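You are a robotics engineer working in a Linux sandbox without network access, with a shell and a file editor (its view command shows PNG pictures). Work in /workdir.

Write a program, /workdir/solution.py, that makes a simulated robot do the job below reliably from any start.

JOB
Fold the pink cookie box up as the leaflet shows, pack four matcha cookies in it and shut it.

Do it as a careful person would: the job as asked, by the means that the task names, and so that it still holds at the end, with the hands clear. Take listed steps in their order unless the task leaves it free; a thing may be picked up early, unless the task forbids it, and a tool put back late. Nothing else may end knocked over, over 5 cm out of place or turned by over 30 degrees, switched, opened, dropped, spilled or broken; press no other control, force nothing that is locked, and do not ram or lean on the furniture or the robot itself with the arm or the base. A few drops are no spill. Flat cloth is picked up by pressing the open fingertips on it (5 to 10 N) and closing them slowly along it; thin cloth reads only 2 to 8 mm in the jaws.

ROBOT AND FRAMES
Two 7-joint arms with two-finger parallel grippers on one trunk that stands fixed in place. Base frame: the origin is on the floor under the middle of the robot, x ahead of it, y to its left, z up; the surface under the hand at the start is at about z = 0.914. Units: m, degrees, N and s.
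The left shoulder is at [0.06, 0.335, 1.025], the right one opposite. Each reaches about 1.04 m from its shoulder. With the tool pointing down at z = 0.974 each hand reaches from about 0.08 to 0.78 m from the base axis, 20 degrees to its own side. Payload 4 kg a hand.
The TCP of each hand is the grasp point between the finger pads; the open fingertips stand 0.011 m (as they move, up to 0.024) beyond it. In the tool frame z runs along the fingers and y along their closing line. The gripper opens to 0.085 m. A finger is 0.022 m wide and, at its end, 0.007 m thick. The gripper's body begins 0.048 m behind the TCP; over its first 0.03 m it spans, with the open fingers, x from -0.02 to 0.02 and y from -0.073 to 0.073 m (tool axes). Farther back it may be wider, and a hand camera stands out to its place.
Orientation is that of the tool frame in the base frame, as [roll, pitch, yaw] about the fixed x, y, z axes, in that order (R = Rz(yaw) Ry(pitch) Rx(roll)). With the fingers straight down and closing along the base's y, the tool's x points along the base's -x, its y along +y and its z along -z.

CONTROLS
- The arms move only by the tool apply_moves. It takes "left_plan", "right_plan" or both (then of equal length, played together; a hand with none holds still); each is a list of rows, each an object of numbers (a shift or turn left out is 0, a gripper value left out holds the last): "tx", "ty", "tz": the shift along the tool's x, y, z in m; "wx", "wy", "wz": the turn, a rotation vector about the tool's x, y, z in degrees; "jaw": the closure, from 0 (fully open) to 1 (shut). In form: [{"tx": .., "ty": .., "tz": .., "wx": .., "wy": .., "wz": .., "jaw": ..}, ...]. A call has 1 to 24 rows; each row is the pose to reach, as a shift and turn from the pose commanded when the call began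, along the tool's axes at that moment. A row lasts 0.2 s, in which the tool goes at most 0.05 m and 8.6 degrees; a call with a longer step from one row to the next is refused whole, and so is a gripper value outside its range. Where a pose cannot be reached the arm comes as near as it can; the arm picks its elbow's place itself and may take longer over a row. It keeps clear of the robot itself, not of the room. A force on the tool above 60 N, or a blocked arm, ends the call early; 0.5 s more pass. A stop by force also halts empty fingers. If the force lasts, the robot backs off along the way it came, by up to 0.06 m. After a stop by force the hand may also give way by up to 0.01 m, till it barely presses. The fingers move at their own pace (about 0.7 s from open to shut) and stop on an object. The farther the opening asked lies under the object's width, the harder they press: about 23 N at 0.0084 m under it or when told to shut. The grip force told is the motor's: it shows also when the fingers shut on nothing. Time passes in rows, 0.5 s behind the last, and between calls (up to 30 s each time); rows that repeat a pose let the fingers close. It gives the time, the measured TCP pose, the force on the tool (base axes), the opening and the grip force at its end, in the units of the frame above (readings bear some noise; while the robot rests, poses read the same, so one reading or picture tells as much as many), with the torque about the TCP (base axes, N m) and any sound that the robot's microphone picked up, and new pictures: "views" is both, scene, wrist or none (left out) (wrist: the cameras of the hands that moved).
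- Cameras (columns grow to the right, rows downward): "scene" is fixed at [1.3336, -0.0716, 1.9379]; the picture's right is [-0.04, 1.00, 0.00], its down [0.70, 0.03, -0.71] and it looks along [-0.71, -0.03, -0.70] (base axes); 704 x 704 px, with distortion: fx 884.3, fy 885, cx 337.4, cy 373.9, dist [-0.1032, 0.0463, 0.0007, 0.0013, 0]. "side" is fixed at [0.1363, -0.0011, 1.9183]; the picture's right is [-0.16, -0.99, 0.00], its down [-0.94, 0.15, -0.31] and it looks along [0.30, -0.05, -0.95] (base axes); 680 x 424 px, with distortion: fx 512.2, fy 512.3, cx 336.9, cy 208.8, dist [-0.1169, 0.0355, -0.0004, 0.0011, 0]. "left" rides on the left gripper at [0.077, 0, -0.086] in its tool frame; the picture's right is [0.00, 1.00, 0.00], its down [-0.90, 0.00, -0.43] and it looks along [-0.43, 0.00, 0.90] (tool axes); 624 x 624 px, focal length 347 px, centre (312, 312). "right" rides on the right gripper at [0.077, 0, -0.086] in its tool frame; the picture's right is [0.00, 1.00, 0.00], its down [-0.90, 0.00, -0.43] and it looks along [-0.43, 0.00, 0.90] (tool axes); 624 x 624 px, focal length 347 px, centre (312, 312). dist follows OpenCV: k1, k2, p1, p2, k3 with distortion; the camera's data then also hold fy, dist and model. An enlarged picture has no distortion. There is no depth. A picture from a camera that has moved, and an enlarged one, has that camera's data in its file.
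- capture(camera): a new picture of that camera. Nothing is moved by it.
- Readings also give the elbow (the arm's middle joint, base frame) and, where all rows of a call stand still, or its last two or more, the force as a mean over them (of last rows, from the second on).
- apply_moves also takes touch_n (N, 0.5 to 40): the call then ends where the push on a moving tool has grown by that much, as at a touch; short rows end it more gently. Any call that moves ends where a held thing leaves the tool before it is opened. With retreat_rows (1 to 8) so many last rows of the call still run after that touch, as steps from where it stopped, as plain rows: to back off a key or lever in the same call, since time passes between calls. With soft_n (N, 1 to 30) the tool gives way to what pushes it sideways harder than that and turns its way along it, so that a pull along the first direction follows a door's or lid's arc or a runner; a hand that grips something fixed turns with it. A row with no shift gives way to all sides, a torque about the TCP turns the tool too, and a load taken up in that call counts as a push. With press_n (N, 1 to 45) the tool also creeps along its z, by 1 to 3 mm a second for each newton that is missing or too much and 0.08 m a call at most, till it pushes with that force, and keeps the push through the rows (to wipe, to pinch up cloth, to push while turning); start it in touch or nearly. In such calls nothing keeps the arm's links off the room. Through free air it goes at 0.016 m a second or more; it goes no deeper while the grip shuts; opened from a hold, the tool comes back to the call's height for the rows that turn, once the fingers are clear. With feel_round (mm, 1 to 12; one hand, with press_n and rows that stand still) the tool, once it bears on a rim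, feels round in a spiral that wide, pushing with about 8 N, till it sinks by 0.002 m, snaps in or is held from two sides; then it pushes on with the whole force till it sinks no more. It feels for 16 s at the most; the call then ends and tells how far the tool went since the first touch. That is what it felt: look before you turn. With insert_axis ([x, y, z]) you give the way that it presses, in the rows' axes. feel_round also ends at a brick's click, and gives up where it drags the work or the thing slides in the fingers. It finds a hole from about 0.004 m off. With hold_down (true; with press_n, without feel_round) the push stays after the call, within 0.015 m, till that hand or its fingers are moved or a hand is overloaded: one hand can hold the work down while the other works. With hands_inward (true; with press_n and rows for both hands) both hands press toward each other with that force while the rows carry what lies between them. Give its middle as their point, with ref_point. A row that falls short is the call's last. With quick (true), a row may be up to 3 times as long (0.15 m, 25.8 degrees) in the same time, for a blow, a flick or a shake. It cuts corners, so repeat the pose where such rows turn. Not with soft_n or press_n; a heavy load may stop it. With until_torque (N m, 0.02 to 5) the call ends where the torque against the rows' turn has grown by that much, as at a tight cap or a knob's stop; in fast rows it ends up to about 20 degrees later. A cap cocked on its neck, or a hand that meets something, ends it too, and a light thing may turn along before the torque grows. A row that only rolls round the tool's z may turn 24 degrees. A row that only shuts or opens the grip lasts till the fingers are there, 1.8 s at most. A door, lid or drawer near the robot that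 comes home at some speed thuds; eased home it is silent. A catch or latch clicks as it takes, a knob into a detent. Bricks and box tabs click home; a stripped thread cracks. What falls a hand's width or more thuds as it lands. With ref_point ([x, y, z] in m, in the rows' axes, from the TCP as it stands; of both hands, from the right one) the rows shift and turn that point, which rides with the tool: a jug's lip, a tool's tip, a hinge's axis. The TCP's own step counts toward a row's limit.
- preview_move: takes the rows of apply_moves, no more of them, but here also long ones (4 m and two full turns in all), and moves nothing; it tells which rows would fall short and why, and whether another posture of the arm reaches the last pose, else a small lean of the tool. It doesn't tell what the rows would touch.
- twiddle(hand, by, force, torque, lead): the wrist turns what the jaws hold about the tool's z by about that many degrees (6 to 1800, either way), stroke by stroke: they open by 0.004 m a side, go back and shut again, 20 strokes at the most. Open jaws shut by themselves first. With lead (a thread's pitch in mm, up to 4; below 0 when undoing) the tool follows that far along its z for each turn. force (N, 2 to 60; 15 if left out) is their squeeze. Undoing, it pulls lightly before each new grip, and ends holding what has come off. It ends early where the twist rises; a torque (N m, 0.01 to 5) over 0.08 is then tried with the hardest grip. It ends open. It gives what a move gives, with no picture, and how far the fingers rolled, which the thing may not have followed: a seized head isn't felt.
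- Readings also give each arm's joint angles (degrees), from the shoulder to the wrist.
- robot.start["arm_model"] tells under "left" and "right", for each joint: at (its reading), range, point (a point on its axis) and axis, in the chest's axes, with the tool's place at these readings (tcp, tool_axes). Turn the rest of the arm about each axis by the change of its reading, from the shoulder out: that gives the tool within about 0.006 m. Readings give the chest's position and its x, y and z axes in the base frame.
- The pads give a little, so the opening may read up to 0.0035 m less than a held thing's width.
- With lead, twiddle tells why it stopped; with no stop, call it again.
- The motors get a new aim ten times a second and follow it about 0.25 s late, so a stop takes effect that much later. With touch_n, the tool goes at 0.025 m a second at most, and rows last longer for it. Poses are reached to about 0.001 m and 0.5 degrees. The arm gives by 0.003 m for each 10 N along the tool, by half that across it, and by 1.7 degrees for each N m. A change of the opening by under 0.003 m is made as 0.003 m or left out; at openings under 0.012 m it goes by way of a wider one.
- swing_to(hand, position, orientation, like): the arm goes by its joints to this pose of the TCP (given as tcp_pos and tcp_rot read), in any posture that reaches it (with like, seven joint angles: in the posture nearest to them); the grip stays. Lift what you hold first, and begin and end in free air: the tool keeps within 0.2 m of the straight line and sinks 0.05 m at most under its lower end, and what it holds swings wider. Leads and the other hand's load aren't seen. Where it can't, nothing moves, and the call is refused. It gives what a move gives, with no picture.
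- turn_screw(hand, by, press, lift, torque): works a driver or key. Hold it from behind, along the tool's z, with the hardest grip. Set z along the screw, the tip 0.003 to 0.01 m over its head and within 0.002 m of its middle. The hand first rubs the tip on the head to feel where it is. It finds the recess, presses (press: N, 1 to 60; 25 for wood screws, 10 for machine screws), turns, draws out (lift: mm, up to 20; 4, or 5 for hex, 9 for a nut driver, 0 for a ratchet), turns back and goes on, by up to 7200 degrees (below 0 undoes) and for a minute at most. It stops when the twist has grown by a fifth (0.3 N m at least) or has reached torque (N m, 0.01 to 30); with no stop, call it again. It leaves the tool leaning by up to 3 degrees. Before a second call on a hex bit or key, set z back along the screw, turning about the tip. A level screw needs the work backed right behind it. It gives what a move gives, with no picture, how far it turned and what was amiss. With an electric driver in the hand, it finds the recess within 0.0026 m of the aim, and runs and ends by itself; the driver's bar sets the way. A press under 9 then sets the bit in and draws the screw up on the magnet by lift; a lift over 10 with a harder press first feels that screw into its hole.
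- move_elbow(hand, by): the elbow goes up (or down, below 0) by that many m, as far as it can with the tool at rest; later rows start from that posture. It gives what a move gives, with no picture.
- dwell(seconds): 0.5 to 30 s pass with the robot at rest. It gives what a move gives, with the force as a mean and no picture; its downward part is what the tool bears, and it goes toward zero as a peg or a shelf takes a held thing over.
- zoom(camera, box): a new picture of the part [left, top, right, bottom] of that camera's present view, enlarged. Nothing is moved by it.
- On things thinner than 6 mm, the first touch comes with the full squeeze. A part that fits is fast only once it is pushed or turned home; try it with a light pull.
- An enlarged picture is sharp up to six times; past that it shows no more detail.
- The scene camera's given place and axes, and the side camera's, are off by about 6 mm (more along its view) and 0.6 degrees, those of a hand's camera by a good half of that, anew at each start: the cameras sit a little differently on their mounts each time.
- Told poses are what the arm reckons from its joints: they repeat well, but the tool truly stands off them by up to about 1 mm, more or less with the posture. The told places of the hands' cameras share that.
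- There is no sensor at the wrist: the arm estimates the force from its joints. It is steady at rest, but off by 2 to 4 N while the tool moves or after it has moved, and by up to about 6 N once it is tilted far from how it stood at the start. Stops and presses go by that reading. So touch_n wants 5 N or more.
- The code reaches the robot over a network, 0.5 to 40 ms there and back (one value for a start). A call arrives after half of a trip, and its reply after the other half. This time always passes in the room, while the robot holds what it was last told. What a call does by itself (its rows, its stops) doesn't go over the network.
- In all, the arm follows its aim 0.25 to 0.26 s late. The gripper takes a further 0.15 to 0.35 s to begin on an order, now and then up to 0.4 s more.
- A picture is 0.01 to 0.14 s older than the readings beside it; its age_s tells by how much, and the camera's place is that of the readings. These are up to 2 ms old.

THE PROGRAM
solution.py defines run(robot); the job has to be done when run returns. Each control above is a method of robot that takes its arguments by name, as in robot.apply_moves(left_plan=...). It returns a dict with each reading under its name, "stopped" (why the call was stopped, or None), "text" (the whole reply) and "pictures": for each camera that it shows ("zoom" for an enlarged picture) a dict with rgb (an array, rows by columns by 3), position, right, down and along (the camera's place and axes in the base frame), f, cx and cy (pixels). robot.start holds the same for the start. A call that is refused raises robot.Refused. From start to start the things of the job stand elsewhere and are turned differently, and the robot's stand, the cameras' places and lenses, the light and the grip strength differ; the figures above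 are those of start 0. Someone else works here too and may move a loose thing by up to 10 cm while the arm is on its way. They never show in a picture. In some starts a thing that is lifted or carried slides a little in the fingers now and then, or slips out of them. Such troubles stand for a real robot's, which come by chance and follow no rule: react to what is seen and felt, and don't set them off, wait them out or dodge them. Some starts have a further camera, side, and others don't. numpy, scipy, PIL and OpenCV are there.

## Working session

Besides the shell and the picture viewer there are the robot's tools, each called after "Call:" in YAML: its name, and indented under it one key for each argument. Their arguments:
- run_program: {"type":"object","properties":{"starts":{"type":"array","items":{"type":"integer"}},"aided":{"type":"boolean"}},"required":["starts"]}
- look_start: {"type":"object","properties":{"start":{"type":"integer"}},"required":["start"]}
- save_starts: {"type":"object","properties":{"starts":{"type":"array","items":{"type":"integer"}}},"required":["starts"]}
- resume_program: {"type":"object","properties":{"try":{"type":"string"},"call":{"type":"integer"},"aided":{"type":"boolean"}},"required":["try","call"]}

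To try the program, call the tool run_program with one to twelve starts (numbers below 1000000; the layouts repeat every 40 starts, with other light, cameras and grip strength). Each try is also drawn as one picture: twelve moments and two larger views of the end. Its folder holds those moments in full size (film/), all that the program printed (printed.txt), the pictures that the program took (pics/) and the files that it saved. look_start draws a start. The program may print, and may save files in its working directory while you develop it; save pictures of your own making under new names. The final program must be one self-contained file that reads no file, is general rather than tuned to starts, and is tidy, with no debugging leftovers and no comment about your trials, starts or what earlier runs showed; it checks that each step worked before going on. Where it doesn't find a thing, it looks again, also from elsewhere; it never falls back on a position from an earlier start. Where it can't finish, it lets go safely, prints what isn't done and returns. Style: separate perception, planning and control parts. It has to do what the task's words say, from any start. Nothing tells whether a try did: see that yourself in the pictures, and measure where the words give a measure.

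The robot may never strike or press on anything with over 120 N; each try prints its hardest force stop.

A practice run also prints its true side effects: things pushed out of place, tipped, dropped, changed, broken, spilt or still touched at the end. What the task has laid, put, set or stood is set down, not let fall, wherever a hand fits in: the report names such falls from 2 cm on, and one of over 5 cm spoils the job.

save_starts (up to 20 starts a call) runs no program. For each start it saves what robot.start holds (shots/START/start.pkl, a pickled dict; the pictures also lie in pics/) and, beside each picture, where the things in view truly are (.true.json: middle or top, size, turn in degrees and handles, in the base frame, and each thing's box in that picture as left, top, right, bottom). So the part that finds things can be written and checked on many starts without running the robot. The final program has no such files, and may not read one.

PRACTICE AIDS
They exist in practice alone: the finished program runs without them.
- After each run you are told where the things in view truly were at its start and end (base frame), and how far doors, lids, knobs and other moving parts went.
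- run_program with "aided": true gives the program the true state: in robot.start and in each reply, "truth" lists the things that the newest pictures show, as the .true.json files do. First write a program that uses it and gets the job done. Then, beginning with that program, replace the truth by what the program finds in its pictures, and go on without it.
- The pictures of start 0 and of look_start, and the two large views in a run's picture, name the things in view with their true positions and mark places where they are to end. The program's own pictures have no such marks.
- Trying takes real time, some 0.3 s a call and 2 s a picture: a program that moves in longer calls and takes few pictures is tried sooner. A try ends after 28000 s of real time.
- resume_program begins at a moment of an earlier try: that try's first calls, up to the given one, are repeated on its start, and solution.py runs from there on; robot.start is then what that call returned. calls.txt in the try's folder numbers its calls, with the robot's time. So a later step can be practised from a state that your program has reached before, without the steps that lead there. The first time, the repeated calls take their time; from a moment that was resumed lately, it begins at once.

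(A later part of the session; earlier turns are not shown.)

```bash
cd /workdir; ls; ls src dev; wc -l src/* dev/*; cat src/a_model.py
```

```text
dev
ed.py
geo.py
kin.py
last.sh
mk.sh
pics
rect.py
runs
sh.py
shots
solution.py
src
start0
tools_sheet.py
v
dev:
lib.py
top.py

src:
a_model.py
c_plan.py
d_control.py
  241 src/a_model.py
  233 src/c_plan.py
  159 src/d_control.py
  282 dev/lib.py
   11 dev/top.py
  926 total
"""Fold the pink cookie box, pack four matcha cookies in it and shut it.

Lengths are in mm and angles in degrees. The box frame lies on the counter under the middle
of the box's base, with Y toward the front wall (the lid is at -Y) and Z up. The "near" panels
are at -X, the "far" ones at +X.

Parts: geometry and models, perception, planning, control, and the job that joins them.
"""
import re
from dataclasses import dataclass, field, replace
from typing import NamedTuple, Optional

import cv2
import numpy as np
from scipy.spatial.transform import Rotation

LEFT, RIGHT = "left", "right"
COUNTER_Z = 914.0


class JobError(Exception):
    """A step can't be done."""


# ======================================================================================
# Geometry and models
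# ======================================================================================

def sin(angle):
    return np.sin(np.radians(angle))


def cos(angle):
    return np.cos(np.radians(angle))


def turn(vector):
    """Rotation matrix of a rotation vector."""
    return cv2.Rodrigues(np.radians(np.asarray(vector, float)))[0]


def turn_vector(rotation):
    return Rotation.from_matrix(rotation).as_rotvec(degrees=True)


def frame(rotation=np.eye(3), origin=(0, 0, 0)):
    result = np.eye(4)
    result[:3, :3], result[:3, 3] = rotation, origin
    return result


def shift(x=0.0, y=0.0, z=0.0):
    return frame(origin=(x, y, z))


def turn_about(point, vector):
    rotation = turn(vector)
    return frame(rotation, np.asarray(point) - rotation @ point)


def inverse(pose):
    return frame(pose[:3, :3].T, -pose[:3, :3].T @ pose[:3, 3])


def apply(pose, points):
    return np.asarray(points, float) @ pose[:3, :3].T + pose[:3, 3]


def block(xs, ys, zs):
    """The corners of an axis-parallel block."""
    return np.array([(x, y, z) for x in xs for y in ys for z in zs], float)


# ---- The box -------------------------------------------------------------------------

CARD = 3.0                  # thickness; the creases hinge at half of it
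HALF_X, HALF_Y = 76.5, 81.6
WALL, LID, FLAP, WING = 50.0, 153.0, 38.5, 42.3
EAR_Y, WING_X = 78.3, 71.7
WALL_TOP, INNER_WALL = 6.6, 47.3
LID_Y = HALF_Y + WALL
FLAP_Y = LID_Y + LID
COOKIE_RADIUS, COOKIE_HEIGHT = 25.0, 18.0


class Panel(NamedTuple):
    parent: Optional[str]
    hinge: tuple            # a point of its crease on the flat blank
    outward: tuple          # the way it extends from there
    outline: list           # its corners on the flat blank, from one end of the crease to the other
    free_end: bool = True   # False where the outline's middle edge is another panel's crease

    @property
    def axis(self):
        """The axis that folds the panel up and inward."""
        return np.array([self.outward[1], -self.outward[0], 0.0])


def _panels():
    def strip(parent, y0, y1, half):
        corners = [(-half, y0), (-half, y1), (half, y1), (half, y0)]
        return Panel(parent, (0, y0), (0, np.sign(y0)), corners, free_end=False)

    def mirrored(half):
        return [(-x, y) for x, y in half] + half[::-1]

    top_y = LID_Y + WALL_TOP
    end_y = top_y + INNER_WALL
    panels = {
        "base": Panel(None, (0, 0), (0, 1), mirrored([(HALF_X, -HALF_Y), (HALF_X, HALF_Y)])),
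        "front wall": strip("base", HALF_Y, LID_Y, HALF_X),
        "wall top": strip("front wall", LID_Y, top_y, 72.5),
        "inner wall": Panel("wall top", (0, top_y), (0, 1), mirrored(
            [(70.5, top_y), (70.5, end_y), (58, end_y), (58, 189), (25, 189), (25, end_y)])),
        "back wall": strip("base", -HALF_Y, -LID_Y, HALF_X),
        "lid": strip("back wall", -LID_Y, -FLAP_Y, 72.5),
        "flap": Panel("lid", (0, -FLAP_Y), (0, -1), mirrored([(67, -FLAP_Y), (58, -FLAP_Y - FLAP)])),
    }
    ear = [(79.5, EAR_Y), (79.5, 136.5), (115, 136.5), (124.5, 118), (124.5, EAR_Y)]
    wing = [(WING_X, -140), (100, -155), (114, -185), (114, -262), (WING_X, -278)]
    side = [(HALF_X, -EAR_Y), (HALF_X + WALL, -EAR_Y), (HALF_X + WALL, EAR_Y), (HALF_X, EAR_Y)]
    for name, sx in (("near", -1), ("far", 1)):
        panels[f"{name} side"] = Panel("base", (sx * HALF_X, 0), (sx, 0), [(sx * x, y) for x, y in side])
        panels[f"{name} wing"] = Panel("lid", (sx * WING_X, 0), (sx, 0), [(sx * x, y) for x, y in wing])
        for end, sy in (("front", 1), ("back", -1)):
            panels[f"{name} {end} ear"] = Panel(f"{name} side", (0, sy * EAR_Y), (0, sy),
                                                [(sx * x, sy * y) for x, y in ear])
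    return panels


PANELS = _panels()          # parents come before their children


@dataclass(frozen=True)
class Box:
    """Where the box lies and how far each crease is folded."""
    x: float
    y: float
    yaw: float
    folds: dict = field(default_factory=dict)
    tipped: bool = False    # the lid is held flat, so that the back crease lifts the tray

    def __getitem__(self, panel):
        return self.folds.get(panel, 0.0)

    def folded(self, folds):
        return replace(self, folds={**self.folds, **folds})

    def moved(self, dx, dy, dyaw):
        return replace(self, x=self.x + dx, y=self.y + dy, yaw=self.yaw + dyaw)

    @property
    def frame(self):
        return frame(turn((0, 0, self.yaw)), (self.x, self.y, COUNTER_Z))

    def panel_frames(self):
        """For each panel, the motion from its place on the flat blank to its place in the box frame."""
        def crease(name):
            panel = PANELS[name]
            return turn_about((*panel.hinge, CARD / 2), panel.axis * self[name])

        frames = {"base": inverse(crease("back wall")) if self.tipped else np.eye(4)}
        for name, panel in PANELS.items():
            if panel.parent:
                frames[name] = frames[panel.parent] @ crease(name)
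        return frames

    def panel_corners(self):
        """The corners of each panel in the base frame."""
        return {name: apply(self.frame @ pose, [(x, y, CARD / 2) for x, y in PANELS[name].outline])
                for name, pose in self.panel_frames().items()}


# ---- The robot -----------------------------------------------------------------------

MAX_OPENING = 85.0
PAD_WIDTH, PAD_THICKNESS = 22.0, 7.0
FINGERS_DOWN = np.diag([-1.0, 1.0, -1.0])


def finger_length(opening):
    """How far the fingertips stand beyond the TCP; they swing on links as the jaws close."""
    return np.sqrt(57.5 ** 2 - (opening / 2 - 5.7) ** 2) - 33.4


def hand_blocks(opening):
    """Convex parts that enclose a gripper, in its tool frame; the camera is the last."""
    tip, half = finger_length(opening), opening / 2
    parts = []
    for side in (-1, 1):
        knuckle = block((-14, 14), (side * half, side * (half + 31)), (tip - 51,))
        parts.append(np.vstack([block((-11, 11), (side * half, side * (half + PAD_THICKNESS)), (tip,)), knuckle]))
        parts.append(np.vstack([block((-20, 20), (side * half, side * (half + 31)), (tip - 42, tip - 51)),
                                block((-20, 20), (side * 8, side * 62), (-65, -90))]))
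    return parts + [block((-38, 38), (-43, 43), (-48, -150)), block((0, 95), (-25, 25), (-86, -150))]


class ArmModel:
    """Kinematics of one arm, from the model that the robot gives of itself."""

    def __init__(self, start, hand):
        model = start["arm_model"][hand]
        chest = frame(np.array(start["chest axes"]).T, np.array(start["chest position"]) * 1000)
        self.reference = np.array(model["at"])
        self.limits = np.array(model["range"])
        self.points = apply(chest, np.array(model["point"]) * 1000)
        axes = np.array(model["axis"]) @ chest[:3, :3].T
        self.axes = axes / np.linalg.norm(axes, axis=1, keepdims=True)
        axes = Rotation.from_matrix(np.array(model["tool_axes"]).T).as_matrix()
        self.tool = chest @ frame(axes, np.array(model["tcp"]) * 1000)

    def forward(self, angles):
        """The tool's pose, and each joint's place and axis."""
        motion, points, axes = np.eye(4), [], []
        for point, axis, change in zip(self.points, self.axes, angles - self.reference):
            points.append(apply(motion, point))
            axes.append(motion[:3, :3] @ axis)
            motion = motion @ turn_about(point, axis * change)
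        return motion @ self.tool, np.array(points), np.array(axes)

    def posture(self, pose, swivel):
        """Elbow-up joint angles for a pose with the third joint at `swivel`, or None if out of reach."""
        toward = pose[:2, 3] - self.points[0, :2]
        heading = np.degrees(np.arctan2(toward[1], toward[0])) * self.axes[0, 2]
        angles = np.array([heading, 25.0, swivel, 80.0, 0.0, 75.0, 0.0])
        tool, _, axes = self.forward(angles)
        across = tool[:3, :3].T @ pose[:3, 0]
        angles[6] = np.degrees(np.arctan2(across[1], across[0])) * np.sign(axes[6] @ tool[:3, 2])
        free = [0, 1, 3, 4, 5, 6]
        for _ in range(40):
            tool, points, axes = self.forward(angles)
            error = np.r_[pose[:3, 3] - tool[:3, 3], turn_vector(pose[:3, :3] @ tool[:3, :3].T)]
            if np.abs(error).max() < 0.05:
                angles = (angles + 180) % 360 - 180
                inside = np.all((angles > self.limits[:, 0] + 3) & (angles < self.limits[:, 1] - 3))
                return angles if inside else None
            jacobian = np.vstack([np.radians(np.cross(axes, tool[:3, 3] - points)).T, axes.T])
            change = np.linalg.lstsq(jacobian[:, free], error, rcond=1e-4)[0]
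            angles[free] += change * min(1.0, 15 / np.abs(change).max())
        return None
```

```bash
cd /workdir; cat src/c_plan.py
```

```text
# ======================================================================================
# Planning: hand poses and paths in the box frame, and where to put the box
# ======================================================================================

class Way(NamedTuple):
    pose: np.ndarray
    opening: float


def hand_pose(tip, yaw, lean=(0, 0), opening=0.0, contact=(0, 0)):
    """The tool pose that puts a point at the fingertips on `tip`.

    At yaw 0 the jaws close along Y and the camera is at -X. `lean` tilts the wrist toward X
    and Y. `contact` is the point's place in X and Y beside the middle of the fingertips.
    """
    tilt = turn((-lean[1], lean[0], 0))
    rotation = tilt @ turn((0, 0, yaw)) @ FINGERS_DOWN
    return frame(rotation, tip - tilt @ (*contact, 0) - rotation[:, 2] * finger_length(opening))


def backed_off(pose, distance):
    return pose @ shift(z=-distance)


def steps(start, end, size):
    return np.linspace(start, end, int(np.ceil(abs(end - start) / size)) + 1)


class EdgeStroke(NamedTuple):
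    """The side of the shut fingers picks a flat panel up by its edge and pushes it over."""
    panel: str
    length: float
    along: float            # the place along the crease where it is picked up
    drift: float            # how far the fingers wander along the crease, away from the other hand
    yaw: float

    @property
    def outward(self):
        return np.array([*PANELS[self.panel].outward, 0.0])

    def _hinge(self, wander=0.0):
        return np.array([*PANELS[self.panel].hinge, 0.0]) + np.abs(PANELS[self.panel].axis) * (self.along + wander)

    def beside(self, reach, height, wander=0.0):
        """The fingers' side `reach` outside the crease, their tips at `height`."""
        return hand_pose(self._hinge(wander) + self.outward * (reach + PAD_WIDTH / 2) + (0, 0, height), self.yaw)

    def reach_of(self, tip):
        return (tip - self._hinge()) @ self.outward - PAD_WIDTH / 2

    def pushing(self, angle, overlap=11.0):
        wander = self.drift * np.clip((angle - 50) / 50, 0, 1)
        bite = np.interp(angle, (15, 30, 60), (3, 6, 2)) - CARD / 2 * sin(angle)
        if angle < 90:      # the edge bears on the fingers' side; later their tips bear on the face
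            return self.beside(self.length * cos(angle) - bite, max(0.0, self.length * sin(angle) - overlap), wander)
        radius = self.length - overlap
        return self.beside(radius * cos(angle) - bite, radius * sin(angle) + CARD / 2 * (1 - cos(angle)), wander)


EDGE_STROKES = {stroke.panel: stroke for stroke in (
    EdgeStroke("near side", WALL, -10, -35, -180), EdgeStroke("far side", WALL, -20, -25, -180),
    EdgeStroke("flap", FLAP, 0, 0, -270),
    EdgeStroke("near wing", WING, -243, 0, -180), EdgeStroke("far wing", WING, -243, 0, -180))}


def ear_pose(box, ear, angle, yaw, lean, gap=0.0):
    """The shut fingers against the outside of an ear that stands at `angle`."""
    side = PANELS[ear].parent
    sx, sy = PANELS[side].outward[0], PANELS[ear].outward[1]
    pose = box.folded({ear: angle}).panel_frames()[ear]
    up, normal = pose[:3, 0] * sx, pose[:3, 2]
    spot = apply(pose, (sx * HALF_X, sy * (EAR_Y + 42), CARD / 2))
    tip = spot + up * (22 - spot[2] + max(0.0, 0.7 * (spot[2] - CARD / 2))) / up[2]
    finger = block((-PAD_WIDTH / 2, PAD_WIDTH / 2), (-PAD_THICKNESS, PAD_THICKNESS), (0, -28))
    depth = (finger @ hand_pose(tip, yaw, lean)[:3, :3].T @ normal).max() + CARD / 2 + gap
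    level = normal * (1, 1, 0)
    return hand_pose(tip - level * depth / (level @ normal), yaw, lean)


def pinch_pose(box, y, height, yaw, lean=0.0):
    """The fingers astride the near side."""
    x = -HALF_X - (height + 12) * cos(box["near side"])
    return hand_pose((x, y, height), yaw, (0, lean))


def tipping(pose, crease_y, angle):
    """The pose of a hand that has tipped the tray over its front or back crease."""
    tip_over = turn_about((0, crease_y, CARD / 2), (-np.sign(crease_y) * angle, 0, 0))
    return shift(z=-min(1.0, angle / 10)) @ tip_over @ pose


def astride(inner, outer, lean_x=0.0, opening=None):
    """Jaws that close along Y, with a fingertip on each of two points (y, z)."""
    span = np.subtract(outer, inner)
    opening = opening or np.hypot(*span)
    lean = max(0.0, np.degrees(np.arctan2(-span[1], span[0])))
    pose = hand_pose((0, *inner), 0, (0, lean), opening, (0, -opening / 2))
    return Way(turn_about((0, *inner), (0, lean_x, 0)) @ pose, opening)


def wall_lift(angle, opening):
    """The back of the inner finger under the front wall and the panels that it carries."""
    radial, normal = np.array([cos(angle), sin(angle)]), np.array([sin(angle), -cos(angle)])
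    if angle < 70:
        spot = 107 * radial - 18 * np.array([sin(20), cos(20)])
    else:
        spot = 90 * radial
    y, z = spot + CARD / 2 * normal + (HALF_Y, CARD / 2)
    return hand_pose((0, y, z), 0, (0, 20), opening, (0, -opening / 2 - PAD_THICKNESS))


def wall_roll(angle):
    """The inner finger rolls the inner wall by `angle` from upright; the outer one backs the front wall."""
    top = min(96.0, max(angle / 2, angle - 14))
    crease = np.array([HALF_Y - WALL_TOP * sin(top), WALL + CARD / 2 + WALL_TOP * cos(top)])
    if angle > 156:         # the tabs drag on the base and lift the crease
        crease = np.array([75.3, CARD - 52 * cos(angle)])
    radius = np.interp(angle, (100, 150), (33, 40))
    spot = crease + radius * np.array([-sin(angle), cos(angle)]) + CARD / 2 * np.array([cos(angle), sin(angle)])
    if angle < 100:
        return Way(hand_pose((0, *spot), 0, (0, 20), 55, (0, -55 / 2 - PAD_THICKNESS)), 55)
    return astride(spot, (HALF_Y + CARD / 2 + (angle < 175), min(33.0, spot[1])))


def lid_point(back, lid, radius, outside=CARD / 2):
    """(y, z) of a point on the lid's outside, `radius` from its crease."""
    slope = back + lid
    return (np.array([-HALF_Y, CARD / 2]) + WALL * np.array([-cos(back), sin(back)])
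            + radius * np.array([-cos(slope), sin(slope)]) - outside * np.array([sin(slope), cos(slope)]))


def lid_push(back, lid, gap=0.0):
    """The shut fingers behind the lid's end, which they raise and then push over."""
    if back + lid < 75:
        y, z = lid_point(back, lid, LID) - (0, 16)
    else:
        y, z = lid_point(back, lid, LID - 16)
    return hand_pose((0, y - gap, z), -90, (0, -10), contact=(0, PAD_WIDTH / 2))


STOP_OPENING = 70.0


def wall_stop(end, gap=0.0):
    """The open fingers just outside the front (+1) or back (-1) wall, so that the box can't slide."""
    lean = 40 if end > 0 else 25
    spot = (0, end * (HALF_Y + CARD / 2 + 0.5 + gap), 32)
    return hand_pose(spot, end * 90, (0, end * lean), STOP_OPENING, (0, -end * PAD_WIDTH / 2))


def lid_tuck(lid, flap, radius=20.0, opening=None):
    """One fingertip on the lid and the other on the flap, `radius` under their crease."""
    slope = 90 - lid - flap
    on_flap = (lid_point(90, lid, LID, 0) + radius * np.array([cos(slope), sin(slope)])
               + CARD / 2 * np.array([-sin(slope), cos(slope)]))
    return astride(lid_point(90, lid, LID - 25), on_flap, opening=opening)


class Slot(NamedTuple):
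    """A cookie's place. The jaws close along the diagonal, and the wrist leans away from the walls."""
    x: float
    y: float
    yaw: float
    lean: float             # toward the camera


SLOTS = (Slot(28, -28, 135, -11), Slot(-28, -28, 225, 11), Slot(28, 28, 45, 11), Slot(-28, 28, 135, 11))
COOKIE_OPENING, COOKIE_GRIP, COOKIE_RELEASE = 66.0, 46.5, 56.0


def cookie_pose(foot, yaw, lean):
    """The fingers round the upper part of a cookie whose underside is centred on `foot`."""
    tip = np.add(foot, (0, 0, 7.5))
    return hand_pose(tip, yaw, (-lean * cos(yaw), -lean * sin(yaw)), 2 * COOKIE_RADIUS)


def distance_to_box(box, points):
    """How far points on the counter lie outside the box as it is seen from above."""
    hulls = [cv2.convexHull(corners[:, :2].astype(np.float32)) for corners in box.panel_corners().values()]
    return np.array([min(-cv2.pointPolygonTest(hull, (float(x), float(y)), True) for hull in hulls)
                     for x, y in np.reshape(points, (-1, 2))])


def choose_grasp(arm, cookie, lean, others, box, counter):
    """The reachable grasp on a cookie that leaves the most room round the hand."""
    def room(pose):
        parts = [apply(pose, part) for part in hand_blocks(COOKIE_OPENING)]
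        tips, knuckles = np.vstack([part[:4] for part in parts[0:4:2]]), np.vstack(parts[0:4:2])
        whole = np.vstack(parts)
        gaps = [distance_to_box(box, knuckles[:, :2]).min(), counter.room_behind(whole).min()]
        gaps += [np.linalg.norm(tips[:, :2] - other, axis=1).min() - COOKIE_RADIUS for other in others]
        return min(15.0, *gaps)

    options = []
    for yaw in range(-30, 300, 15):
        pose = cookie_pose(cookie, yaw, lean)
        angles = arm.posture(shift(z=70) @ pose, 0)
        if angles is not None and abs(angles[6]) < 160:
            options.append((room(pose) + min(angles[3], 50) / 10 - abs(yaw - 90) / 200, yaw))
    if not options:
        raise JobError("a cookie lies out of reach")
    return cookie_pose(cookie, max(options)[1], lean)


def between(box, goal, share):
    return box.moved(share * (goal.x - box.x), share * (goal.y - box.y), share * (goal.yaw - box.yaw))


def plan_slide(box, goal, cookies, least_y, margin):
    """Places that take the box as near to `goal` as it gets without pushing a cookie.

    Only the goal's y is given up, down to `least_y`. Where no way is free, the freest is taken.
    """
    best = None
    for y in steps(goal.y, min(goal.y, least_y), 10):
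        end = replace(goal, y=y)
        for route in ([end], [replace(box, y=min(y, box.y)), end]):
            passed = [between(a, b, share) for a, b in zip([box] + route, route) for share in (0.25, 0.5, 0.75, 1)]
            gaps = [distance_to_box(place, cookies).min(initial=np.inf) - COOKIE_RADIUS for place in passed]
            room = min(min(gaps), gaps[-1] - margin)
            if room >= 0:
                return route
            if best is None or room > best[0] + 2:
                best = room, route
    return best[1]


def work_place(box, counter, y):
    """A place at this y where the box lies on the counter and both hands reach all round it."""
    x = np.clip(545, counter.edge + 95, counter.edge + 150)
    return replace(box, x=x, y=y, yaw=0.0)
```

```bash
cd /workdir; cat src/d_control.py
```

```text
# ======================================================================================
# Control
# ======================================================================================

FAST, STEADY, SLOW, CREEP = 40.0, 12.0, 6.0, 3.0      # mm a row
MAX_ROWS, MAX_TURN = 24, 8.0
SWIVEL = {LEFT: -10.0, RIGHT: 10.0}                    # both elbows keep toward the robot's left
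YAW_MIDDLE = {LEFT: 135.0, RIGHT: -160.0}              # of the range of each wrist


def split_rotation(hand, rotation):
    """A tool's rotation as a tilt (a rotation vector) and a yaw within the wrist's range."""
    axis = np.cross((0, 0, -1), rotation[:, 2])
    tilt = axis / (np.linalg.norm(axis) + 1e-12) * np.degrees(np.arccos(np.clip(-rotation[2, 2], -1, 1)))
    level = turn(-tilt) @ rotation @ FINGERS_DOWN
    yaw = np.degrees(np.arctan2(level[1, 0], level[0, 0]))
    return np.array([*tilt, (yaw - YAW_MIDDLE[hand] + 180) % 360 - 180 + YAW_MIDDLE[hand]])


def rows_between(hand, start, end, step):
    """Poses from after `start` up to `end`, each within a row's reach of the last."""
    a, b = (np.r_[pose[:3, 3], split_rotation(hand, pose[:3, :3])] for pose in (start, end))
    angle = np.linalg.norm(b[3:6] - a[3:6]) + abs(b[6] - a[6])
    count = max(1, int(np.ceil(max(np.linalg.norm(b[:3] - a[:3]) / step, angle / MAX_TURN))))
    return [frame(turn(v[3:6]) @ turn((0, 0, v[6])) @ FINGERS_DOWN, v[:3]) for v in np.linspace(a, b, count + 1)[1:]]


class Arms:
    """Moves the hands, one at a time, through poses in the base frame."""

    def __init__(self, robot):
        self.robot = robot
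        self.reading = robot.start
        self.models = {hand: ArmModel(robot.start, hand) for hand in (LEFT, RIGHT)}
        self.aim = {hand: self.pose(hand) for hand in (LEFT, RIGHT)}
        self.heard = ""

    # ---- Readings

    def pose(self, hand):
        rotation = Rotation.from_euler("xyz", self.reading[f"{hand}_tcp_rot"], degrees=True)
        return frame(rotation.as_matrix(), np.array(self.reading[f"{hand}_tcp_pos"]) * 1000)

    def opening(self, hand):
        return float(np.clip(self.reading[f"{hand}_opening"] * 1000, 0, MAX_OPENING))

    def tip(self, hand):
        return apply(self.pose(hand), (0, 0, finger_length(self.opening(hand))))

    def force(self, hand):
        return np.array(self.reading[f"{hand}_force"])

    def angles(self, hand):
        return np.array(self.reading[f"{hand}_joint angles"])

    def outline(self):
        """Convex parts that enclose both arms and hands."""
        parts = []
        for hand, model in self.models.items():
            parts += [apply(self.pose(hand), part) for part in hand_blocks(self.opening(hand))]
            joints = model.forward(self.angles(hand))[1][[1, 3, 5, 6]]
            girth = block((-50, 50), (-50, 50), (-50, 50))
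            parts += [np.vstack([a + girth, b + girth]) for a, b in zip(joints[:2], joints[1:3])]
            parts.append(apply(self.pose(hand), block((-47, 47), (-47, 47), (-150, -330))))
        return parts

    def picture(self, camera):
        return self.robot.capture(camera=camera)["pictures"][camera]

    # ---- Moves

    def _note(self, reply):
        self.reading = reply
        self.heard += reply.get("heard") or ""

    def resync(self, hand):
        """Take the measured pose for the commanded one; true when nothing pushes on the hand."""
        self.aim[hand] = self.pose(hand)

    def _play(self, hand, poses, opening, options):
        rows = []
        for pose in poses:
            change = inverse(self.aim[hand]) @ pose
            values = np.r_[change[:3, 3] / 1000, turn_vector(change[:3, :3])]
            rows.append(dict(zip(("tx", "ty", "tz", "wx", "wy", "wz"), values.tolist())))
            if opening is not None:
                rows[-1]["jaw"] = float(np.clip(1 - opening / MAX_OPENING, 0, 1))
        self._note(self.robot.apply_moves(**{f"{hand}_plan": rows}, **options))
        self.aim[hand] = poses[-1]

    def follow(self, hand, path, step=FAST, opening=None, pause=0, carrying=False, touch=None):
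        """Go through the poses. Returns False if a touch, or the loss of what is carried, ended it."""
        rows = []
        for start, end in zip([self.aim[hand]] + path, path):
            rows += rows_between(hand, start, end, step)
        rows += rows[-1:] * pause
        setbacks = 0
        while rows:
            self._play(hand, rows[:MAX_ROWS], opening, {"touch_n": touch} if touch else {})
            stopped = self.reading["stopped"] or ""
            short = re.search(r"out of reach[^:]*: row (\d+)", self.reading["text"])
            if not stopped and not short:
                rows = rows[MAX_ROWS:]
                continue
            self.resync(hand)
            let_go = "left the tool" in stopped
            if stopped and (carrying if let_go else touch):
                return False
            setbacks += 1
            if stopped and not let_go or setbacks > 4:
                raise JobError(f"the {hand} hand can't go on ({stopped or 'out of reach'})")
            # Card that slid off a fingertip, or a corner cut short, is no reason to stop.
            row = short or re.search(r"row (\d+)", stopped)
            rest = rows[min(int(row.group(1)) if row else 0, len(rows) - 1):]
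            if np.linalg.norm(rest[0][:3, 3] - self.aim[hand][:3, 3]) < 3 and len(rest) == 1 and short:
                break
            rows = rows_between(hand, self.aim[hand], rest[0], step) + rest[1:]
        return True

    def grip(self, hand, opening):
        self.follow(hand, [self.aim[hand]], opening=opening, pause=4)

    def wait(self, seconds):
        self._note(self.robot.dwell(seconds=seconds))

    def press(self, hand, direction, force, path, hold_down=False):
        """Keep pushing along `direction` while going through the poses, one a row."""
        axis = self.aim[hand][:3, :3].T @ direction
        options = {"press_n": force, "insert_axis": axis.tolist()}
        self._play(hand, path, None, {**options, "hold_down": True} if hold_down else options)
        self.resync(hand)

    def set_elbow(self, hand, swivel):
        """Bring the elbow round, in free air, if it has wandered."""
        if abs(self.angles(hand)[2] - swivel) < 10:
            return
        angles = self.models[hand].posture(self.pose(hand), swivel)
        if angles is None:
            return
        try:
            self._note(self.robot.swing_to(hand=hand, position=list(self.reading[f"{hand}_tcp_pos"]),
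                                           orientation=list(self.reading[f"{hand}_tcp_rot"]), like=angles.tolist()))
        except self.robot.Refused:
            return
        self.resync(hand)

    def travel(self, hand, goal, height, opening=None, swivel=None):
        """Go up till the TCP is at `height`, across, and down to a pose in free air."""
        start = self.aim[hand]
        over = [shift(z=max(0.0, height - pose[2, 3])) @ pose for pose in (start, goal)]
        if over[0][2, 3] > start[2, 3] + 1:
            self.follow(hand, over[:1])
        self.follow(hand, over[1:], opening=opening)
        self.resync(hand)
        self.set_elbow(hand, SWIVEL[hand] if swivel is None else swivel)
        self.follow(hand, [goal], pause=1)
        self.resync(hand)
```

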